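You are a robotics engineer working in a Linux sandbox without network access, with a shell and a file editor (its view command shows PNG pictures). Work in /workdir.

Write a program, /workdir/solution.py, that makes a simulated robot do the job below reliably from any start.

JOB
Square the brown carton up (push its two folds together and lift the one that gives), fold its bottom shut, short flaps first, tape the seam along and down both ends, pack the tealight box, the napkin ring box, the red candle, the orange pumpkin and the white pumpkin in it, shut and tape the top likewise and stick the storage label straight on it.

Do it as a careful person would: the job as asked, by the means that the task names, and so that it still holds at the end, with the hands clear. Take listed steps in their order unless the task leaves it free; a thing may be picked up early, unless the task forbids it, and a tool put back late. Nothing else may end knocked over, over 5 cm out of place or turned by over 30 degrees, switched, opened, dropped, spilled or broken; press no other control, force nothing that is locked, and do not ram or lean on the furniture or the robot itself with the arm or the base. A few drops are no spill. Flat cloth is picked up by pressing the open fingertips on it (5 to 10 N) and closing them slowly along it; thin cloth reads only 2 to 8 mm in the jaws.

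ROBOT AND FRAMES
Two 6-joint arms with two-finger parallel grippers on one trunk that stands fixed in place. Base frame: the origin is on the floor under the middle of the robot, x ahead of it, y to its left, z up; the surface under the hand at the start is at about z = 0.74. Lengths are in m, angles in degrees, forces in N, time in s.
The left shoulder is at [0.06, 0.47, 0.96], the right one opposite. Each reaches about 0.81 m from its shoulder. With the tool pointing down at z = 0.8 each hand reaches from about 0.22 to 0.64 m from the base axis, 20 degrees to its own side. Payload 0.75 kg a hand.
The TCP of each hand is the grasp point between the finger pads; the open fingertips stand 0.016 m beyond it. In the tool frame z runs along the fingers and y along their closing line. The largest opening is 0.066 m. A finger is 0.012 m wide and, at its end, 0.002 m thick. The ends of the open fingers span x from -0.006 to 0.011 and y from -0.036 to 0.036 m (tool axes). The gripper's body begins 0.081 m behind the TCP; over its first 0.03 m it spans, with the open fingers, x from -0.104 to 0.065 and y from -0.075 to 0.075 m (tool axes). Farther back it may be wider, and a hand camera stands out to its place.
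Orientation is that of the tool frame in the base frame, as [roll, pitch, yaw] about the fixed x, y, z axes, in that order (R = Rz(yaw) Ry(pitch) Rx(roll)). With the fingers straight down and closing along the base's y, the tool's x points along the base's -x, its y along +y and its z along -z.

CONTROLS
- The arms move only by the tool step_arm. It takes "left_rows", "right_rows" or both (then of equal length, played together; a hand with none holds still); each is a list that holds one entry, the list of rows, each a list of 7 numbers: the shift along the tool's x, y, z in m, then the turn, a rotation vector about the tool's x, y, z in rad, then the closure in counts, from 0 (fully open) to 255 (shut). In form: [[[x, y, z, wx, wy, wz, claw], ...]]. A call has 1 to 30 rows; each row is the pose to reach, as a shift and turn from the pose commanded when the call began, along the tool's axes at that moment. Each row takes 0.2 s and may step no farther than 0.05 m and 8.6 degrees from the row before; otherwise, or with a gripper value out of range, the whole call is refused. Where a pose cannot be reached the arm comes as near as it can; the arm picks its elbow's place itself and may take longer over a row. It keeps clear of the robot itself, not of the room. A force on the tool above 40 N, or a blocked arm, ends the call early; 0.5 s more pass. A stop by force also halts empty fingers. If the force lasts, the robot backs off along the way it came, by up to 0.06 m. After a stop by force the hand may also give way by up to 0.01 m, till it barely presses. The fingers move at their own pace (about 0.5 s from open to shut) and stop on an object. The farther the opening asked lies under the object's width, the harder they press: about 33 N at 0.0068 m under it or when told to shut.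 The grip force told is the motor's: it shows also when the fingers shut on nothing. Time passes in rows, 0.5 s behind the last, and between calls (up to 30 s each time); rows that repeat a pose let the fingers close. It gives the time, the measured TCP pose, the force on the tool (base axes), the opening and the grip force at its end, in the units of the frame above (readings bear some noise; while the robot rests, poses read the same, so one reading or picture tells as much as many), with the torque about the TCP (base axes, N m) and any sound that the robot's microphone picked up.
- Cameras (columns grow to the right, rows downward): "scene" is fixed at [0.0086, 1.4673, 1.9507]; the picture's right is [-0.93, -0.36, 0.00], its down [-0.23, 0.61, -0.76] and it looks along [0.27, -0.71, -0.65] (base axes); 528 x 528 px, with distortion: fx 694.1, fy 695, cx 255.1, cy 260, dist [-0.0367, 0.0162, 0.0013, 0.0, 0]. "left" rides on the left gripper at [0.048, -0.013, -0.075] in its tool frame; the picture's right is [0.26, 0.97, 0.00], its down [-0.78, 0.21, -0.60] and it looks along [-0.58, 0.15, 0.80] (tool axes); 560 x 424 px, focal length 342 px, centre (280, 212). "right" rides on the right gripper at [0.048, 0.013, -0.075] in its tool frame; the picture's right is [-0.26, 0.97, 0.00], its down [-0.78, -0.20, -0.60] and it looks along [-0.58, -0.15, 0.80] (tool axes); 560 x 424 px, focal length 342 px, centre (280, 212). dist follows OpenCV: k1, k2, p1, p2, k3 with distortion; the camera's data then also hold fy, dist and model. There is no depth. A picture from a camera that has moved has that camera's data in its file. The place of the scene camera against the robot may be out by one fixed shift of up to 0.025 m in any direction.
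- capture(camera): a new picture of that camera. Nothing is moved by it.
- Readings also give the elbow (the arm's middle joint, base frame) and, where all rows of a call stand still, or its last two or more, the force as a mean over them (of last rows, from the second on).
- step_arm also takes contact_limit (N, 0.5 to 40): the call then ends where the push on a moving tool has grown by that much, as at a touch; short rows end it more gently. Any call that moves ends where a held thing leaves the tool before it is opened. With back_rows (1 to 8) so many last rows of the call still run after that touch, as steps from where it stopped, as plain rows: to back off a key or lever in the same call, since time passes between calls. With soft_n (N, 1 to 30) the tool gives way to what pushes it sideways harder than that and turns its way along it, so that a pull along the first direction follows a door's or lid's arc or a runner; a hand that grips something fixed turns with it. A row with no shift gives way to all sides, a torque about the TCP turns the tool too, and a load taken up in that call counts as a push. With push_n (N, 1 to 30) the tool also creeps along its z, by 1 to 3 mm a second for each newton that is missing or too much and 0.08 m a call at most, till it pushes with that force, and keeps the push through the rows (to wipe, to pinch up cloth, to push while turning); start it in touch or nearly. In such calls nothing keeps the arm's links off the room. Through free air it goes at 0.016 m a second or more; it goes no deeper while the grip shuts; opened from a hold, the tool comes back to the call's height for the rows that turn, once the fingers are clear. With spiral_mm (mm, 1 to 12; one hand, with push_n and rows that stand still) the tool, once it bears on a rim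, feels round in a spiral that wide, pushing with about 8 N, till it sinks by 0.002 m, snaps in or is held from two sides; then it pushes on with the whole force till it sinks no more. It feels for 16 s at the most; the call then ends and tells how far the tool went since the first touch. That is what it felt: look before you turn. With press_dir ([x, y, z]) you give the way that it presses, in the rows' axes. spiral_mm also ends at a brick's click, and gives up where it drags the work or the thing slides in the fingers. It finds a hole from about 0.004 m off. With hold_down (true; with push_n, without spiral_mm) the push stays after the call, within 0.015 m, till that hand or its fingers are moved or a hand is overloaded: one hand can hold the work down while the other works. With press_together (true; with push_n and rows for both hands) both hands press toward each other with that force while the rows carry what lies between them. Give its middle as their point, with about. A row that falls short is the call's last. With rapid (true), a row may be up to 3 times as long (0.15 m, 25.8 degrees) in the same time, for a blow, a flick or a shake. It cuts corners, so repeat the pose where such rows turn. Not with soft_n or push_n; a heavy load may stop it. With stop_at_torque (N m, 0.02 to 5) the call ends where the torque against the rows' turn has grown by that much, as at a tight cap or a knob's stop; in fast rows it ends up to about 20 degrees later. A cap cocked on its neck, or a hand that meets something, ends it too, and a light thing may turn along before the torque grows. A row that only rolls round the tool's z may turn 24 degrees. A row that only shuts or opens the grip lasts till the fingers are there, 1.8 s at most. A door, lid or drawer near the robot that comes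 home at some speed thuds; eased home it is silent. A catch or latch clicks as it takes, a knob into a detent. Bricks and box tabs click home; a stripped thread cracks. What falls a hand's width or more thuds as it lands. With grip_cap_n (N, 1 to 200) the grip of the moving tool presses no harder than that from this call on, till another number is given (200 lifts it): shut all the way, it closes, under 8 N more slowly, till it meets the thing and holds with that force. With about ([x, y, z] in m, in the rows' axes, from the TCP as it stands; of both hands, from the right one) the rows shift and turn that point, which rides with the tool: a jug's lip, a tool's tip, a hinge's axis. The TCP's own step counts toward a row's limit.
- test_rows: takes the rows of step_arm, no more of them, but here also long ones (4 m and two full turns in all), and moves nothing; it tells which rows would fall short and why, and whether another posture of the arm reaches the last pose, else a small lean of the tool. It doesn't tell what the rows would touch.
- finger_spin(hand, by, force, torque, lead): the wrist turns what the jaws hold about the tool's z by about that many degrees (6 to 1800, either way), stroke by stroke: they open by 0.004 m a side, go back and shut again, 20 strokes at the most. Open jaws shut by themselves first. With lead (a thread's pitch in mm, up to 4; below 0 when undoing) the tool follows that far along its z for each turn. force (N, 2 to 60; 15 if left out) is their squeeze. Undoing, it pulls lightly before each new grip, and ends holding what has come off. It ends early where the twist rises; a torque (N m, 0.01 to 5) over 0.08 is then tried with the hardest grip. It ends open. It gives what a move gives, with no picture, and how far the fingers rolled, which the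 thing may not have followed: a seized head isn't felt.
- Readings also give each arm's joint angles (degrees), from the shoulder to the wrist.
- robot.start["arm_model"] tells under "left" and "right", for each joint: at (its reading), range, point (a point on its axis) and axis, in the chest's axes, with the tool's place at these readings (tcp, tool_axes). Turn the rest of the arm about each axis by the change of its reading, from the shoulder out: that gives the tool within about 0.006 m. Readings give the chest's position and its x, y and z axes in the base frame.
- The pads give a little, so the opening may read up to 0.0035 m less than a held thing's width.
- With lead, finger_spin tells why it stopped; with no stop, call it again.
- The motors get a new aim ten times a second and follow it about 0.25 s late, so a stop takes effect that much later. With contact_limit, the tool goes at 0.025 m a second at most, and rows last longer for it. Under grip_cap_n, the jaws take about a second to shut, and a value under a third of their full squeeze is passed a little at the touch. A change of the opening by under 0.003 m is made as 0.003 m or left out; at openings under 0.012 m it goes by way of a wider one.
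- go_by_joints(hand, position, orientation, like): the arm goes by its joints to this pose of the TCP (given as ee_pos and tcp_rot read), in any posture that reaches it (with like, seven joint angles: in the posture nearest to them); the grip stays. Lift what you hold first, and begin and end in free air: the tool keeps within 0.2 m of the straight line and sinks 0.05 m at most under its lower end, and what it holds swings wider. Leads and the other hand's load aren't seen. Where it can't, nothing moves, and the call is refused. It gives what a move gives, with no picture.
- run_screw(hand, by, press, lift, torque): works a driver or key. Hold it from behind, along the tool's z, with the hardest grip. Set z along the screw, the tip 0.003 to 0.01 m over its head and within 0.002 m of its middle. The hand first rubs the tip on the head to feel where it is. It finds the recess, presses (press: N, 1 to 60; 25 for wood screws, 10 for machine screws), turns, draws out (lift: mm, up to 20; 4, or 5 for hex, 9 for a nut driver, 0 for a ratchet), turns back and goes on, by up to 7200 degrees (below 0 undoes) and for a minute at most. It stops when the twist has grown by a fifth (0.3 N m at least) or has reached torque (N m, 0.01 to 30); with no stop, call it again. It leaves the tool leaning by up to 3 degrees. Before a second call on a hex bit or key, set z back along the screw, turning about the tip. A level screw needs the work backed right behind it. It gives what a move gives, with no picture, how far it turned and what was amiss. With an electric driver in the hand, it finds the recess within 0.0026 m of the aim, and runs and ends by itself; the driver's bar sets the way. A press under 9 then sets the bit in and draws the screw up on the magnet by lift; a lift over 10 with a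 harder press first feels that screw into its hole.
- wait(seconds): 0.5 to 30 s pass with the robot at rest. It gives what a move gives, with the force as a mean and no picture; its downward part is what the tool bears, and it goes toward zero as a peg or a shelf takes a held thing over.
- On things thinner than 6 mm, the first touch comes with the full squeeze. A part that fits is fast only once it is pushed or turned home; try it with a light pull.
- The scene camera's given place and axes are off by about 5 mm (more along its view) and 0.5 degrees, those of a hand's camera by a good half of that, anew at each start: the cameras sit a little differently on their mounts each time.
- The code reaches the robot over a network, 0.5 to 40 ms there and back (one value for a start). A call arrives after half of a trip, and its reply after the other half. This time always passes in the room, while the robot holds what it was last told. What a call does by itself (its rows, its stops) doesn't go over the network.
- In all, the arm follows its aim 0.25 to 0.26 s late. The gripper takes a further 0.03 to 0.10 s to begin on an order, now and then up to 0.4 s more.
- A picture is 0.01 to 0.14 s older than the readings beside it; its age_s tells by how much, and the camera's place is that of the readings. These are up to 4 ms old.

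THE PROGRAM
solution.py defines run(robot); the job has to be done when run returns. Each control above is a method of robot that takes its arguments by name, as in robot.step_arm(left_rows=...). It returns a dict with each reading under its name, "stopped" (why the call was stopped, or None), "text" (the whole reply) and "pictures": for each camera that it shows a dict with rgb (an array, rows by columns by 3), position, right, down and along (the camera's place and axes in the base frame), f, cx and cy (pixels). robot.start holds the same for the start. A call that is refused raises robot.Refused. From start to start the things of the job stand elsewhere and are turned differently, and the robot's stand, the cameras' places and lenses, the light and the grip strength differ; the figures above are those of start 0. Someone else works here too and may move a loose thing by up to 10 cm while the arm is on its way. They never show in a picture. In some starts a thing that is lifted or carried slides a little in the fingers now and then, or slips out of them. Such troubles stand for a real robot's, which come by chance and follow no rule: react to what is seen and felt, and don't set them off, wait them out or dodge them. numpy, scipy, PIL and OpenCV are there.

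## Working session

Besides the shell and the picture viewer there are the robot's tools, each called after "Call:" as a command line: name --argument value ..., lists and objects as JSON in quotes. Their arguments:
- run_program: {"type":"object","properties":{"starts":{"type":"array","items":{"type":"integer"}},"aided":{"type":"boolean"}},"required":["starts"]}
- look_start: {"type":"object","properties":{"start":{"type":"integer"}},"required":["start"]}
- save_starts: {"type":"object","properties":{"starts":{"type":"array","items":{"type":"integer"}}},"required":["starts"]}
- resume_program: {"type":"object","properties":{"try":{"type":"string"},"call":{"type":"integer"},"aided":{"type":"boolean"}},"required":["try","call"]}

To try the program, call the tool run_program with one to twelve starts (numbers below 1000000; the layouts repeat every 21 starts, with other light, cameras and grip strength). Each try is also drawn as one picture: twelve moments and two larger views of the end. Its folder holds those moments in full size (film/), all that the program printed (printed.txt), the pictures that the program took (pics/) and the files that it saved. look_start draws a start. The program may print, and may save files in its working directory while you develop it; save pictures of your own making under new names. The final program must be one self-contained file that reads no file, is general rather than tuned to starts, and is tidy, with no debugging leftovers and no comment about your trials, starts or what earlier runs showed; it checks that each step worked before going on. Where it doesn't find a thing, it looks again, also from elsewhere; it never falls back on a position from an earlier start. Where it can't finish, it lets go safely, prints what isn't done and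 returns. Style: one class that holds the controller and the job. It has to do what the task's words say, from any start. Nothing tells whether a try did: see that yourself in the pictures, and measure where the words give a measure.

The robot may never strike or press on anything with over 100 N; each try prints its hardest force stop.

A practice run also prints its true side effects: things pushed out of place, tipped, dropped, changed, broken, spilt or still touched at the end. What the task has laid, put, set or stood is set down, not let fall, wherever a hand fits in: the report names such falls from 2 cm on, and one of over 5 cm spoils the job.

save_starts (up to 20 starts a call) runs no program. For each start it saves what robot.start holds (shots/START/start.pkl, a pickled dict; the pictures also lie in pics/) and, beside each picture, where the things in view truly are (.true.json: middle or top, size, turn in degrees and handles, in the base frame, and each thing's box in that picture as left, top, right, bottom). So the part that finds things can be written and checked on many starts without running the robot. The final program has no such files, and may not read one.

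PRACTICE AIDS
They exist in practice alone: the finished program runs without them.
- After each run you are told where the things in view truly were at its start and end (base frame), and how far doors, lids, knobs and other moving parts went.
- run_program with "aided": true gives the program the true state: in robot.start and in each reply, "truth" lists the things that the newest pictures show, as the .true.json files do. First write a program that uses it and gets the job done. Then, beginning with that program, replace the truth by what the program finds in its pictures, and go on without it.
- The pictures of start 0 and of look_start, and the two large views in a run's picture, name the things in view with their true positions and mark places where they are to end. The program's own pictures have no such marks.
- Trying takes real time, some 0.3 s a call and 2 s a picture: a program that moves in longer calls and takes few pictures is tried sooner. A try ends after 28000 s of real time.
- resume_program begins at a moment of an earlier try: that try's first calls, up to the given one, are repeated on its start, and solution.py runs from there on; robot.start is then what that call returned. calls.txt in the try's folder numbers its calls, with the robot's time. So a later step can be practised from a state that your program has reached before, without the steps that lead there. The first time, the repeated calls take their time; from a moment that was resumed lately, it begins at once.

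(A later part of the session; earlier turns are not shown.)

```bash
cd /workdir && wc -l src/*.py dev/*.py
```

```text
   237 src/00_head.py
   373 src/10_ctrl.py
   110 src/15_plan.py
   111 src/20_calib.py
   195 src/30_see.py
    56 src/35_things.py
   300 src/40_carton.py
   165 src/50_tape.py
    12 src/90_job.py
    81 dev/ba0.py
    45 dev/ba1.py
     6 dev/build.py
    67 dev/design_survey.py
    35 dev/dry.py
     7 dev/ed.py
    15 dev/geo.py
    11 dev/go.py
    93 dev/h.py
  1559 dev/job.py
    36 dev/kin.py
    27 dev/layouts.py
    15 dev/mont.py
    10 dev/off.py
    56 dev/sim.py
     8 dev/sim_stubs.py
     6 dev/t_spot.py
    36 dev/views.py
    33 dev/x_long.py
    34 dev/x_stand.py
  3739 total
```

```bash
cd /workdir && cat src/00_head.py src/10_ctrl.py
```

```text
"""Erect, tape, pack, close and label a carton with two arms."""
import itertools
from types import SimpleNamespace

import cv2
import numpy as np
from scipy import ndimage, optimize
from scipy.spatial.transform import Rotation

HANDS = ("left", "right")
SIDE = {"left": -1.0, "right": 1.0}
OTHER = {"left": "right", "right": "left"}
TABLE = 0.74
X, Y, Z = np.eye(3)

# The arms: links, joint ranges and how their soft servos trail a command.
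SHOULDER = {"left": np.array([0.06, 0.47, 0.96]), "right": np.array([0.06, -0.47, 0.96])}
UPPER_ARM = np.array([0.0595, 0.0, 0.3])
FOREARM = 0.3
WRIST_TO_TCP = 0.1997
TIP = 0.016
JOINT_RANGE = np.radians([[-175, 175], [-104, 70], [2, 178], [-175, 175], [-105, 126], [-175, 175]])
STIFFNESS = np.array([43.0, 265.0, 227.0, 78.0, 37.0, 10.4])
SAG_PER_NM = np.radians([0.0, 0.149, 0.156, 0.65, 0.3, 2.8])
FRICTION = np.radians([0.1, 0.116, 0.42, 0.12, 0.19, 0.2])
FRICTION_PER_NM = np.radians([0.0, 0.093, 0.0, 0.0, 0.0, 0.0])
MOST_LAG = 0.047
ROW_TIME = 0.2
OPEN, SHUT = 0, 255

# The hand behind its fingers, as blocks in the tool frame: rail, two cameras and wrist.
HAND_BLOCKS = [((-0.02, -0.077, -0.095), (0.02, 0.077, -0.07)), ((0.02, -0.03, -0.1), (0.065, 0.03, -0.07)),
               ((-0.115, -0.03, -0.135), (-0.02, 0.03, -0.088)), ((-0.04, -0.04, -0.23), (0.04, 0.04, -0.095))]

# The carton: from its middle to the long and short walls and to their creases; its flaps and card.
HALF = (0.087, 0.122)
CREASE = (0.056, 0.052)
FLAP = 0.0855
CARD = 0.004

# The folds of the flat carton, from the middle of its lower long wall, and the spots of the hands that bear on them.
FOLD = {"left": 0.12, "right": -0.29}
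FOLD_TIP = {"left": np.array([-0.005, 0.0, TIP]), "right": np.array([0.002, -0.012, TIP])}
FOLD_JAWS = {"left": 0.066, "right": 0.024}
FINGER_BACK = np.array([0.002, 0.015, TIP - 0.03])

# The farthest places, about the standing carton's foot, to which the work takes the wrists.
FAR_WRISTS = [("left", (0, 0.03, 0.3)), ("right", (0, -0.35, 0.2)), ("right", (-0.21, 0.17, 0.38))]

# Shares of a model's edges that are found in the pictures when it fits well, and at the least.
GOOD_FIT, FAIR_FIT = 0.4, 0.35

# Joint angles (degrees) at which a hand rests, and from which it looks over the table.
REST = (10, -15, 105, 0, 90, 10)
SURVEY = [(20, 5, 95, 0, 95, 20), (0, 15, 100, 65, 75, 20), (25, 30, 50, 50, 70, 105), (45, 10, 65, 10, 85, 140),
          (45, 10, 90, -25, 115, -35), (30, 25, 60, -35, 100, -55), (50, 15, 80, -55, 55, -100),
          (35, -10, 120, -50, 75, -80), (35, -15, 105, 5, 105, -10)]


class Unfinished(Exception):
    """A step of the job could not be done."""


def closure(width):
    """The gripper's counts for an opening."""
    return 255 * (1 - width / 0.066)


def unit(v):
    v = np.asarray(v, float)
    return v / np.linalg.norm(v, axis=-1, keepdims=True)


def turn(axis, degrees):
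    """Rotation matrix about an axis."""
    return cv2.Rodrigues(np.asarray(axis, float) * np.radians(degrees))[0]


def pose(position=(0, 0, 0), rotation=None):
    out = np.eye(4)
    out[:3, 3] = position
    if rotation is not None:
        out[:3, :3] = rotation
    return out


def inverse(frame):
    return pose(-frame[:3, :3].T @ frame[:3, 3], frame[:3, :3].T)


def apply(frame, points):
    return np.asarray(points, float) @ frame[:3, :3].T + frame[:3, 3]


def rotvec(rotation):
    return Rotation.from_matrix(rotation).as_rotvec()


def blend(a, b, share):
    """The pose a share of the way from a to b."""
    swing = cv2.Rodrigues(rotvec(a[:3, :3].T @ b[:3, :3]) * share)[0]
    return pose(a[:3, 3] + share * (b[:3, 3] - a[:3, 3]), a[:3, :3] @ swing)


def gap(a, b):
    """Distance (m) and angle (degrees) between two poses."""
    return (np.linalg.norm(a[:3, 3] - b[:3, 3]),
            np.degrees(np.linalg.norm(rotvec(a[:3, :3].T @ b[:3, :3]))))


def aim(along, jaws):
    """Tool rotation with the fingers along one direction and closing as nearly as can be along another."""
    z = unit(along)
    x = unit(np.cross(jaws, z))
    return np.column_stack([x, np.cross(z, x), z])


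def at_tip(point, rotation, tip=TIP * Z):
    """Tool pose that puts the middle between the fingertips, or another spot of the tool, at a point."""
    return pose(np.asarray(point, float) - rotation @ tip, rotation)


def arm_chain(hand, q):
    """Points and axes of the six joints, and the tool's pose."""
    s, deg = SIDE[hand], np.degrees(q)
    r1 = turn(Z, s * deg[0])
    r2 = r1 @ turn(Y, deg[1])
    r3 = r2 @ turn(Y, deg[2])
    r4 = r3 @ turn(Z, s * deg[3])
    r5 = r4 @ turn(Y, deg[4])
    shoulder = SHOULDER[hand]
    elbow = shoulder + r2 @ UPPER_ARM
    wrist = elbow + FOREARM * r3[:, 2]
    points = np.array([shoulder, shoulder, elbow, wrist, wrist, wrist])
    axes = np.array([s * Z, r1[:, 1], r1[:, 1], s * r3[:, 2], r4[:, 1], s * r5[:, 2]])
    return points, axes, pose(wrist + WRIST_TO_TCP * r5[:, 2], r5 @ turn(Z, s * deg[5]))


def arm_postures(hand, tool):
    """The two sets of joint angles that give a tool pose, and how far inside its reach the wrist is."""
    s = SIDE[hand]
    w = tool[:3, 3] - WRIST_TO_TCP * tool[:3, 2] - SHOULDER[hand]
    upper, crook = np.linalg.norm(UPPER_ARM), np.arctan2(UPPER_ARM[0], UPPER_ARM[2])
    bend = np.arccos(np.clip((w @ w - upper ** 2 - FOREARM ** 2) / (2 * upper * FOREARM), -1, 1))
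    q1 = np.arctan2(w[1], w[0])
    q2 = (np.arctan2(np.hypot(w[0], w[1]), w[2]) - crook
          - np.arctan2(FOREARM * np.sin(bend), upper + FOREARM * np.cos(bend)))
    q3 = bend + crook
    rest = (turn(Z, np.degrees(q1)) @ turn(Y, np.degrees(q2 + q3))).T @ tool[:3, :3]
    postures = []
    for flip in (1, -1):
        q4 = np.arctan2(flip * rest[1, 2], flip * rest[0, 2])
        q5 = flip * np.arccos(np.clip(rest[2, 2], -1, 1))
        roll = (turn(Z, np.degrees(q4)) @ turn(Y, np.degrees(q5))).T @ rest
        postures.append(np.array([s * q1, q2, q3, s * q4, q5, s * np.arctan2(roll[1, 0], roll[0, 0])]))
    return postures, upper + FOREARM - np.linalg.norm(w)


def nearest_posture(hand, tool, near):
    postures, spare = arm_postures(hand, tool)
    return min(postures, key=lambda q: np.abs(q - near).sum()), spare


def in_range(q, margin=0.0):
    return bool((q > JOINT_RANGE[:, 0] + margin).all() and (q < JOINT_RANGE[:, 1] - margin).all())


def stages(route, pace):
    """Postures in even steps along a route of postures, without its first."""
    steps = []
    for start, end in zip(route, route[1:]):
        change = np.abs(end - start)
        count = max(change.sum() / 0.33, change @ [0.6, 0.6, 0.4, 0.15, 0.2, 0.0] / 0.08) / pace
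        steps += list(np.linspace(start, end, int(count) + 2)[1:])
    return steps


def levers(hand, q, point):
    """How a point of the tool moves with each joint."""
    points, axes, tool = arm_chain(hand, q)
    return np.cross(axes, apply(tool, point) - points)


def weight_torques(hand, q, load=None):
    """Torque of the links' weight, and of a load (mass, place in the tool frame), at each joint."""
    points, axes, tool = arm_chain(hand, q)
    masses = [(0.79, points[1] + 0.69 * (points[2] - points[1]), 2),
              (0.73, points[2] + 0.625 * (points[3] - points[2]), 3),
              (0.75, apply(tool, [-0.008, 0.0, -0.105]), 6)]
    if load is not None:
        masses.append((load[0], apply(tool, load[1]), 6))
    torques = np.zeros(6)
    for mass, place, joints in masses:
        lever = place - points[:joints]
        torques[:joints] += 9.81 * mass * (axes[:joints, 1] * lever[:, 0] - axes[:joints, 0] * lever[:, 1])
    return torques


def camera_mount(hand):
    """Nominal pose of a hand's camera in its tool frame."""
    s = SIDE[hand]
    return pose([0.048, 0.0136 * s, -0.0748], aim([-0.5768, -0.1525 * s, 0.8025], [-0.7757, -0.2057 * s, -0.5966]))


def small_motion(shift, swing):
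    return pose(shift, cv2.Rodrigues(np.asarray(swing, float))[0])


def robust_step(misses, x, width):
    """One step of a fit of values x, each expected within about one of zero, that discounts misses beyond a width."""
    miss = misses(x)
    slope = np.column_stack([(misses(x + 1e-3 * e) - miss) / 1e-3 for e in np.eye(len(x))])
    weight = 0.5 / (1 + (miss / width) ** 2) ** 2 / width ** 2
    doubt = np.linalg.inv(slope.T @ (slope * weight[:, None]) + np.eye(len(x)))
    return x - doubt @ (slope.T @ (weight * miss) + x), doubt


def project(view, points):
    """Pixels at which points show in a view, and their depths."""
    local = apply(inverse(view.frame), points)
    depth = local[..., 2]
    flat = local[..., :2] / np.maximum(depth, 1e-3)[..., None]
    return flat * view.f + view.centre, depth


def sight(view, pixels):
    """Unit rays through pixels, in the camera's axes."""
    flat = (np.asarray(pixels, float) - view.centre) / view.f
    return unit(np.concatenate([flat, np.ones_like(flat[..., :1])], axis=-1))


def on_level(view, pixels, height):
    """Where the rays through pixels meet a level plane."""
    rays = sight(view, pixels) @ view.frame[:3, :3].T
    return view.frame[:3, 3] + rays * ((height - view.frame[2, 3]) / rays[..., 2:])


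def block_points(low, high, step=0.008):
    """Points all over the faces of an upright block."""
    grid = np.stack(np.meshgrid(*[np.linspace(a, b, int(np.ceil((b - a) / step)) + 1) for a, b in zip(low, high)]), -1)
    grid = grid.reshape(-1, 3)
    return grid[(np.isclose(grid, low) | np.isclose(grid, high)).any(1)]


def block(frame, low, high):
    """A solid: the frame at its middle and its half sizes."""
    low, high = np.asarray(low, float), np.asarray(high, float)
    return frame @ pose((low + high) / 2), (high - low) / 2


def clearance(points, solids, enough=0.05):
    """Least distance from points to solids, up to what is enough; below zero where a point lies inside one.

    A solid with only two half sizes is an upright cylinder.
    """
    least = enough
    low, high = points.min(0), points.max(0)
    for frame, half in solids:
        if np.linalg.norm(np.clip(frame[:3, 3], low, high) - frame[:3, 3]) > np.linalg.norm(half) + max(least, 0):
            continue
        local = (points - frame[:3, 3]) @ frame[:3, :3]
        if len(half) == 2:
            local = np.column_stack([np.hypot(local[:, 0], local[:, 1]), local[:, 2]])
        beyond = np.abs(local) - half
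        beyond = beyond[(beyond < least).all(1)]
        if len(beyond):
            least = min(least, (np.linalg.norm(np.maximum(beyond, 0), axis=1) + np.minimum(beyond.max(1), 0)).min())
    return least


def finger_points(width):
    """Points on the two tapering fingers, in the tool frame."""
    back, across, outer, side = np.reshape(np.meshgrid(np.arange(0, 0.088, 0.007), (-1, 0, 1), (0, 1), (-1, 1)), (4, -1))
    wide, thick = np.interp(back, [0, 0.056], [0.006, 0.027]), np.interp(back, [0, 0.056], [0.003, 0.025])
    return np.column_stack([0.002 + across * wide, side * (width / 2 + outer * thick), TIP - back])


HAND_POINTS = np.vstack([block_points(low, high, 0.016) for low, high in HAND_BLOCKS])


def carton_at(frame, skew=0.0, upper=(0, 0, 0, 0), lower=(0, 0, 0, 0)):
    """A state of the carton: y runs along its seam, z toward its upper flaps, and sides count from +x round z."""
    return SimpleNamespace(frame=frame, skew=skew, upper=np.array(upper, float), lower=np.array(lower, float))


def lying_carton(floor, opening):
    """The carton lying on a long wall, whose middle is floor, and opened by so many degrees."""
    middle = CARD * Z + turn(X, 90 - opening) @ Z * (HALF[0] - CARD / 2)
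    return carton_at(floor @ pose(middle, turn(Y, -90)), opening - 90)


def wall_frame(carton, side):
    """Frame in the middle of a wall, with x out of it."""
    inner = turn(Z, 90 * side + carton.skew * (1 - side % 2)) @ X * (HALF[side % 2] - CARD / 2)
    return carton.frame @ pose(inner, turn(Z, 90 * side + carton.skew * (side % 2))) @ pose(X * CARD / 2)


def flap_frame(carton, side, angle, end=1):
    """Frame on a flap's crease, with z along the flap and x out of its outer face."""
    return wall_frame(carton, side) @ pose(rotation=turn(X, 90 - 90 * end)) @ pose(CREASE[side % 2] * Z, turn(Y, -angle))


def carton_solids(carton):
    """The four walls, four upper and four lower flaps."""
    sizes = [np.array([CARD / 2, HALF[1 - side % 2] - CARD / 2, CREASE[side % 2]]) for side in range(4)]
    solids = [(wall_frame(carton, side), size) for side, size in enumerate(sizes)]
    for end, angles in ((1, carton.upper), (-1, carton.lower)):
        solids += [(flap_frame(carton, side, angle, end) @ pose(Z * FLAP / 2), np.array([CARD / 2, sizes[side][1] - 0.002, FLAP / 2]))
                   for side, angle in enumerate(angles)]
    return solids


def hidden(eye, points, solids):
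    """Which points are hidden from an eye by solids."""
    out = np.zeros(len(points), bool)
    for frame, half in solids:
        start, way = apply(inverse(frame), eye), (points - eye) @ frame[:3, :3] + 1e-12
        shares = np.sort([(half - 0.0003 - start) / way, (0.0003 - half - start) / way], axis=0)
        out |= np.maximum(shares[0].max(1), 0) < np.minimum(shares[1].min(1), 1)
    return out


def along_lines(vertices, lines, step):
    """Spots at even steps along lines between vertices: the line of each, and its share of the way."""
    counts = np.round(np.linalg.norm(vertices[lines[:, 0]] - vertices[lines[:, 1]], axis=1) / step).astype(int)
    return np.repeat(lines, counts, axis=0), np.concatenate([(np.arange(count) + 0.5) / count for count in counts])[:, None]


def corners(low, high):
    return np.array(list(itertools.product(*zip(low, high))))


def lathe(profile, middle=(0, 0)):
    """Points on a round body, given by radii and heights."""
    return np.array([(middle[0] + radius * np.cos(a), middle[1] + radius * np.sin(a), height)
                     for radius, height in profile for a in np.arange(24) * np.pi / 12])


BLOCK_EDGES = np.array([(k, k | bit) for k in range(8) for bit in (1, 2, 4) if not k & bit])

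# Colours against the table's, in logs: red over green, blue over green, and green from darkest to lightest.
COLOURS = {"wood": [(0.02, -0.04, -1.2, 0.4), (-0.07, 0.1, -1.2, 0.5), (0.1, -0.13, -1.2, -0.1), (0.18, -0.13, -1.5, -0.4),
                    (-0.15, 0.17, 0.0, 0.5), (-0.12, 0.27, 0.1, 0.6)],
           "other": [(0.2, 0.2, -1.0, 0.1), (-0.28, 0.43, -3.0, -0.4), (-0.05, 0.28, -3.0, -1.0)],
           "green": [(-0.95, 0.08, -0.6, 0.3), (-0.7, 0.15, -1.2, 0.5), (-0.5, 0.0, -1.8, -0.3)],
           "blue": [(-0.62, 0.86, -1.2, 0.3), (-0.48, 0.7, -0.5, 0.5), (-0.36, 0.7, -1.8, -0.7)],
           "red": [(0.95, 0.25, -2.0, -0.3), (0.7, 0.15, -2.0, -0.9), (0.5, 0.39, -1.5, 0.0)],
           "orange": [(0.45, -0.55, -1.3, 0.4), (0.16, -0.52, -0.8, 0.4), (0.3, -0.27, -0.4, 0.6), (0.18, 0.0, 0.1, 0.7)],
           "white": [(-0.31, 0.42, -0.1, 2.0), (-0.24, 0.34, 0.55, 2.0)]}

# The loose things, each as convex parts with their colours, and how high its frame lies above the table.
GUN, LABEL = "tape gun", "label"
PUMPKIN = lathe([(0.016, -0.019), (0.0245, -0.011), (0.027, 0.0), (0.0245, 0.011), (0.016, 0.019)])
SHAPES = {"tealight box": [(("green",), corners((-0.041, -0.021, -0.018), (0.041, 0.021, 0.018)))],
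          "napkin ring box": [(("blue",), corners((-0.045, -0.0225, -0.02), (0.045, 0.0225, 0.02)))],
          "red candle": [(("red",), lathe([(0.024, -0.019), (0.024, 0.019)]))],
          "orange pumpkin": [(("orange",), PUMPKIN)],
          "white pumpkin": [(("white",), PUMPKIN)],
          LABEL: [(("white",), corners((-0.057, -0.038, 0), (0.057, 0.038, 0)))],
          GUN: [(("red",), corners((-0.047, -0.0105, -0.014), (0.081, 0.0105, 0.014))),
                (("red",), lathe([(0.037, 0.024)], (0.137, 0.027))),
                (("red", "orange"), lathe([(0.0535, -0.024), (0.0535, 0.024)], (0.137, 0.027)))]}
REST_HEIGHT = {"tealight box": 0.018, "napkin ring box": 0.02, "red candle": 0.019, "orange pumpkin": 0.019,
               "white pumpkin": 0.019, LABEL: 0.075, GUN: 0.029}
ITEMS = ("tealight box", "napkin ring box", "red candle", "orange pumpkin", "white pumpkin")
SEARCH = 50
ROUND = ("red candle", "orange pumpkin", "white pumpkin")
ROLLER, ROLLER_RADIUS = np.array([0.243, -0.032, 0.0]), 0.012
GUN_GRIP = pose([0.0595, 0, 0.009], aim(-Z, -Y))
GUN_ROLLS = list(itertools.product((55, 40, 25), (0, 3, 5, 7, 9, 11)))

# How well a thing's colours have to match its shape, at the least.
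LEAST_MATCH = {GUN: 0.9, LABEL: 0.15, "white pumpkin": 0.25}


def thing_solids(name, frame):
    """Solids round a loose thing."""
    solids = []
    for _, points in SHAPES[name]:
        middle, half = block(frame, points.min(0), points.max(0))
        solids.append((middle, half if len(points) == 8 else half[1:]))
    if name == GUN:
        solids[1] = block(frame, [0.17, -0.03, -0.028], [0.225, 0.02, 0.025])
        solids.append((frame @ pose([0.236, -0.026, 0]), np.array([0.021, 0.028])))
    return solids


class CartonPacker:
    """Drives the two arms through the job."""

    def __init__(self, robot):
        self.robot = robot
        self.dice = np.random.default_rng(0)
        self.things = {}
        self.fixtures = [block(np.eye(4), [-0.3, -0.62, 0], [0.15, 0.62, 0.85])]
        self.heard = ""
        self.carton = None
        self.gun_place = None
        self.taped = 0
        self.table_edge = 0.2
        self.arms = {}
        for hand in HANDS:
            q = np.radians(np.delete(robot.start[f"{hand}_joint angles"], 2))
            self.arms[hand] = SimpleNamespace(
                read=q, goal=q, asked=q, sent=None, lean=np.zeros(6), trim=np.zeros(6), claw=OPEN, load=None,
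                push=np.zeros(3), point=TIP * Z, holds=None, grip=None, wood=None,
                offsets=np.zeros(6), base=np.eye(4), mount=camera_mount(hand), width=0.066, force=np.zeros(3))
        self.note(robot.start)

    # ---------------------------------------------------------------- the controller

    def note(self, reply):
        """Take over the readings of a reply."""
        self.reply = reply
        self.heard += " ".join(line for line in reply["text"].splitlines() if line.startswith("heard"))
        for hand, arm in self.arms.items():
            rotation = Rotation.from_euler("xyz", reply[f"{hand}_tcp_rot"], degrees=True).as_matrix()
            told = np.radians(np.delete(reply[f"{hand}_joint angles"], 2))
            fine = nearest_posture(hand, pose(reply[f"{hand}_ee_pos"], rotation), told)[0]
            arm.read = fine if np.abs(fine - told).max() < 0.004 else told
            arm.width = reply[f"{hand}_width"]
            arm.force = np.array(reply[f"{hand}_force"])
        return reply

    def tool_at(self, hand, q):
        """True pose of the tool at these joint readings."""
        arm = self.arms[hand]
        return arm.base @ arm_chain(hand, q + arm.offsets)[2]

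    def tool(self, hand):
        return self.tool_at(hand, self.arms[hand].read)

    def goal(self, hand):
        return self.tool_at(hand, self.arms[hand].goal)

    def postures(self, hand, tool, margin=0.03):
        """Joint readings at which the tool truly has a pose."""
        arm = self.arms[hand]
        postures, spare = arm_postures(hand, inverse(arm.base) @ tool)
        return [q - arm.offsets for q in postures if spare > margin / 5 and in_range(q - arm.offsets, margin)]

    def posture(self, hand, tool, near, margin=0.01):
        """Joint readings, close to given ones, at which the tool has a pose.

        Where the wrist is nearly straight the tool may lean a little aside, so that the forearm need not spin round.
        """
        arm = self.arms[hand]
        wanted = inverse(arm.base) @ tool
        q, spare = nearest_posture(hand, wanted, near + arm.offsets)
        play = np.arcsin(min(1, np.interp(abs(q[4]), [0.2, 0.42], [0.15, 0]) / (abs(q[4]) + 1e-6)))
        if play:
            q += np.clip((near + arm.offsets - q)[3], -play, play) * np.array([0, 0, 0, 1, 0, -1])
            for _ in range(4):
                _, axes, now = arm_chain(hand, q)
                miss = np.r_[apply(wanted, arm.point) - apply(now, arm.point), 0.01 * rotvec(wanted[:3, :3] @ now[:3, :3].T)]
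                slopes = np.hstack([levers(hand, q, arm.point), 0.01 * axes]).T * [1, 1, 1, 0, 1, 1]
                q += np.linalg.lstsq(slopes, miss, rcond=None)[0]
        if spare < margin / 5 or not in_range(q - arm.offsets, margin):
            raise Unfinished(f"the {hand} hand cannot reach {np.round(tool[:3, 3], 3)}")
        return q - arm.offsets

    def command(self, hand, q):
        """The pose to ask for so that the soft joints, with their sag and friction, arrive at q."""
        arm = self.arms[hand]
        arm.lean = np.clip(arm.lean + (q - arm.goal) / np.radians(0.08), -1, 1)
        arm.goal = q
        torques = weight_torques(hand, q, arm.load)
        lead = (FRICTION + FRICTION_PER_NM * np.abs(torques)) * arm.lean - SAG_PER_NM * torques
        strain = levers(hand, q, arm.point) @ arm.push / STIFFNESS
        lead += strain / max(1, np.linalg.norm(strain @ levers(hand, q, TIP * Z)) / MOST_LAG)
        arm.asked = q + lead + arm.trim
        return arm_chain(hand, arm.asked)[2]

    def jump(self, hand, q):
        """Go to a posture by an absolute command, which also pins down what the robot was last told."""
        arm = self.arms[hand]
        arm.trim = np.zeros(6)
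        asked = self.command(hand, q)
        self.note(self.robot.go_by_joints(
            hand=hand, position=asked[:3, 3].tolist(), like=np.degrees(np.insert(q, 2, 0)).tolist(),
            orientation=Rotation.from_matrix(asked[:3, :3]).as_euler("xyz", degrees=True).tolist()))
        arm.sent = asked

    def play(self, tracks, pushes=None, **options):
        """Run joint tracks (hand -> postures, one a row) together.

        pushes gives the forces that hands are to exert by the last row, and from then on.
        """
        count = max(len(track) for track in tracks.values())
        ramps = {hand: np.linspace(self.arms[hand].push, (pushes or {}).get(hand, self.arms[hand].push), count + 1)
                 for hand in tracks}
        for first in range(0, count, 30):
            rows = {}
            for hand, track in tracks.items():
                arm = self.arms[hand]
                origin = inverse(arm.sent)
                rows[f"{hand}_rows"] = [[]]
                for k in range(first, min(first + 30, count)):
                    arm.push = ramps[hand][k + 1]
                    arm.sent = self.command(hand, track[min(k, len(track) - 1)])
                    step = origin @ arm.sent
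                    rows[f"{hand}_rows"][0].append([*step[:3, 3].tolist(), *rotvec(step[:3, :3]).tolist(), arm.claw])
            reply = self.note(self.robot.step_arm(**rows, rapid=True, **options))
            if reply["stopped"] or "out of reach" in reply["text"]:
                for hand in tracks:
                    arm = self.arms[hand]
                    arm.goal, arm.lean, arm.push = arm.read, np.zeros(6), np.zeros(3)
                    arm.asked, arm.sent = arm.read, arm_chain(hand, arm.read)[2]
                raise Unfinished(f"a move fell short: {reply['stopped'] or 'out of reach'}")

    def track(self, starts, paths, speed, spin, margin=0.01):
        """Joint tracks that lead the tools from postures along straight lines through poses, in step with each other."""
        last = {hand: self.tool_at(hand, q) for hand, q in starts.items()}
        tracks = {hand: [q] for hand, q in starts.items()}
        for k in range(max(len(path) for path in paths.values())):
            ends = {hand: path[min(k, len(path) - 1)] for hand, path in paths.items()}
            time = max(np.max(np.divide(gap(last[hand], end), (speed, spin))) for hand, end in ends.items())
            done, shares = 0, list(np.linspace(1, 0, int(time / ROW_TIME - 1e-6) + 1, endpoint=False))
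            while shares:
                row = {hand: self.posture(hand, blend(last[hand], end, shares[-1]), tracks[hand][-1], margin)
                       for hand, end in ends.items()}
                if all(np.abs(q - tracks[hand][-1]).max() < 0.28 for hand, q in row.items()):
                    done = shares.pop()
                    for hand, q in row.items():
                        tracks[hand].append(q)
                elif shares[-1] - done > 1e-4:
                    shares.append((shares[-1] + done) / 2)
                else:
                    raise Unfinished("a wrist cannot follow its way")
            last = ends
        return {hand: track[1:] for hand, track in tracks.items()}

    def move(self, speed=0.15, spin=50, exact=False, pushes=None, **paths):
        """Move hands through true tool poses, as in move(left=pose, right=[pose, pose])."""
        paths = {hand: [path] if isinstance(path, np.ndarray) else list(path) for hand, path in paths.items()}
        self.play(self.track({hand: self.arms[hand].goal for hand in paths}, paths, speed, spin), pushes)
        if exact:
            self.settle(*paths)

    def swing(self, **routes):
        """Move hands through free air by turning their joints evenly from posture to posture."""
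        tracks = {}
        for hand, route in routes.items():
            arm = self.arms[hand]
            arm.trim, arm.push = np.zeros(6), np.zeros(3)
            tracks[hand] = stages([arm.goal, *route], 0.5 if arm.holds else 1.0)
        self.play(tracks)

    def settle(self, *hands, tolerance=0.0015):
        """In free air, trim the command till the tools are where they are meant to be."""
        for _ in range(3):
            off = [hand for hand in hands if gap(self.tool(hand), self.goal(hand))[0] > tolerance]
            if not off:
                return
            for hand in off:
                arm = self.arms[hand]
                error = arm.goal - arm.read
                arm.trim = arm.trim + np.clip(error, -0.03, 0.03) * np.where(error * arm.lean > 0, 0.9, 0.3)
                arm.lean = np.clip(arm.lean + error / np.radians(0.15), -1, 1)
            self.play({hand: [self.arms[hand].goal] for hand in off})

    def claw(self, rows=3, cap=None, **closures):
        """Set grippers, as in claw(left=SHUT)."""
        for hand, closure in closures.items():
            self.arms[hand].claw = float(closure)
        options = {} if cap is None else {"grip_cap_n": cap}
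        self.play({hand: [self.arms[hand].goal] * rows for hand in closures}, **options)

    def press(self, rows=3, **forces):
        """Change the forces that hands exert where they are, as in press(left=-5 * Z)."""
        self.play({hand: [self.arms[hand].goal] * rows for hand in forces}, forces)

    def feel(self, way, most, *hands):
        """Move hands along a way in small steps, till each is held back by what it touches."""
        for _ in range(int(most / 0.003)):
            self.move(**{hand: self.shifted(hand, 0.003 * way) for hand in hands})
            hands = [hand for hand in hands if (self.goal(hand) - self.tool(hand))[:3, 3] @ way < 0.0035]
            if not hands:
                return
        raise Unfinished(f"the {hands[0]} hand touches nothing")

    def felt(self, hand):
        """Force on a hand's working point, from how far its joints are pushed off their command."""
        arm = self.arms[hand]
        torques = weight_torques(hand, arm.read, arm.load)
        doubt = FRICTION + FRICTION_PER_NM * np.abs(torques)
        off = (arm.read - arm.asked - SAG_PER_NM * torques) / doubt
        give = levers(hand, arm.read, arm.point) / (STIFFNESS * doubt)[:, None]
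        return np.linalg.solve(give.T @ give + np.eye(3) / 15 ** 2, give.T @ off)

    def arm_solids(self, hand, q=None):
        """Blocks round an arm, its hand and what it holds."""
        arm = self.arms[hand]
        joints, _, tool = arm_chain(hand, (arm.read if q is None else q) + arm.offsets)
        links = [block(pose(a, aim(b - a, np.cross(Z, joints[3] - joints[0]))), [-0.035, -0.035, -0.03], [0.035, 0.035, 0.32])
                 for a, b in (joints[1:3], joints[2:4])]
        fingers = [block(tool, [0.002 - wide, -arm.width / 2 - wide, TIP - far], [0.002 + wide, arm.width / 2 + wide, TIP - near])
                   for near, far, wide in ((0, 0.02, 0.01), (0.02, 0.04, 0.018), (0.04, 0.086, 0.026))]
        return links + fingers + [block(tool, *ends) for ends in HAND_BLOCKS] + (
            thing_solids(arm.holds, tool @ arm.grip) if arm.holds else [])

    def shifted(self, hand, shift):
        return pose(shift) @ self.goal(hand)

    def pause(self, seconds):
        self.note(self.robot.wait(seconds=seconds))

    def tip(self, hand):
        """Where a hand's working point is."""
        return apply(self.tool(hand), self.arms[hand].point)
```

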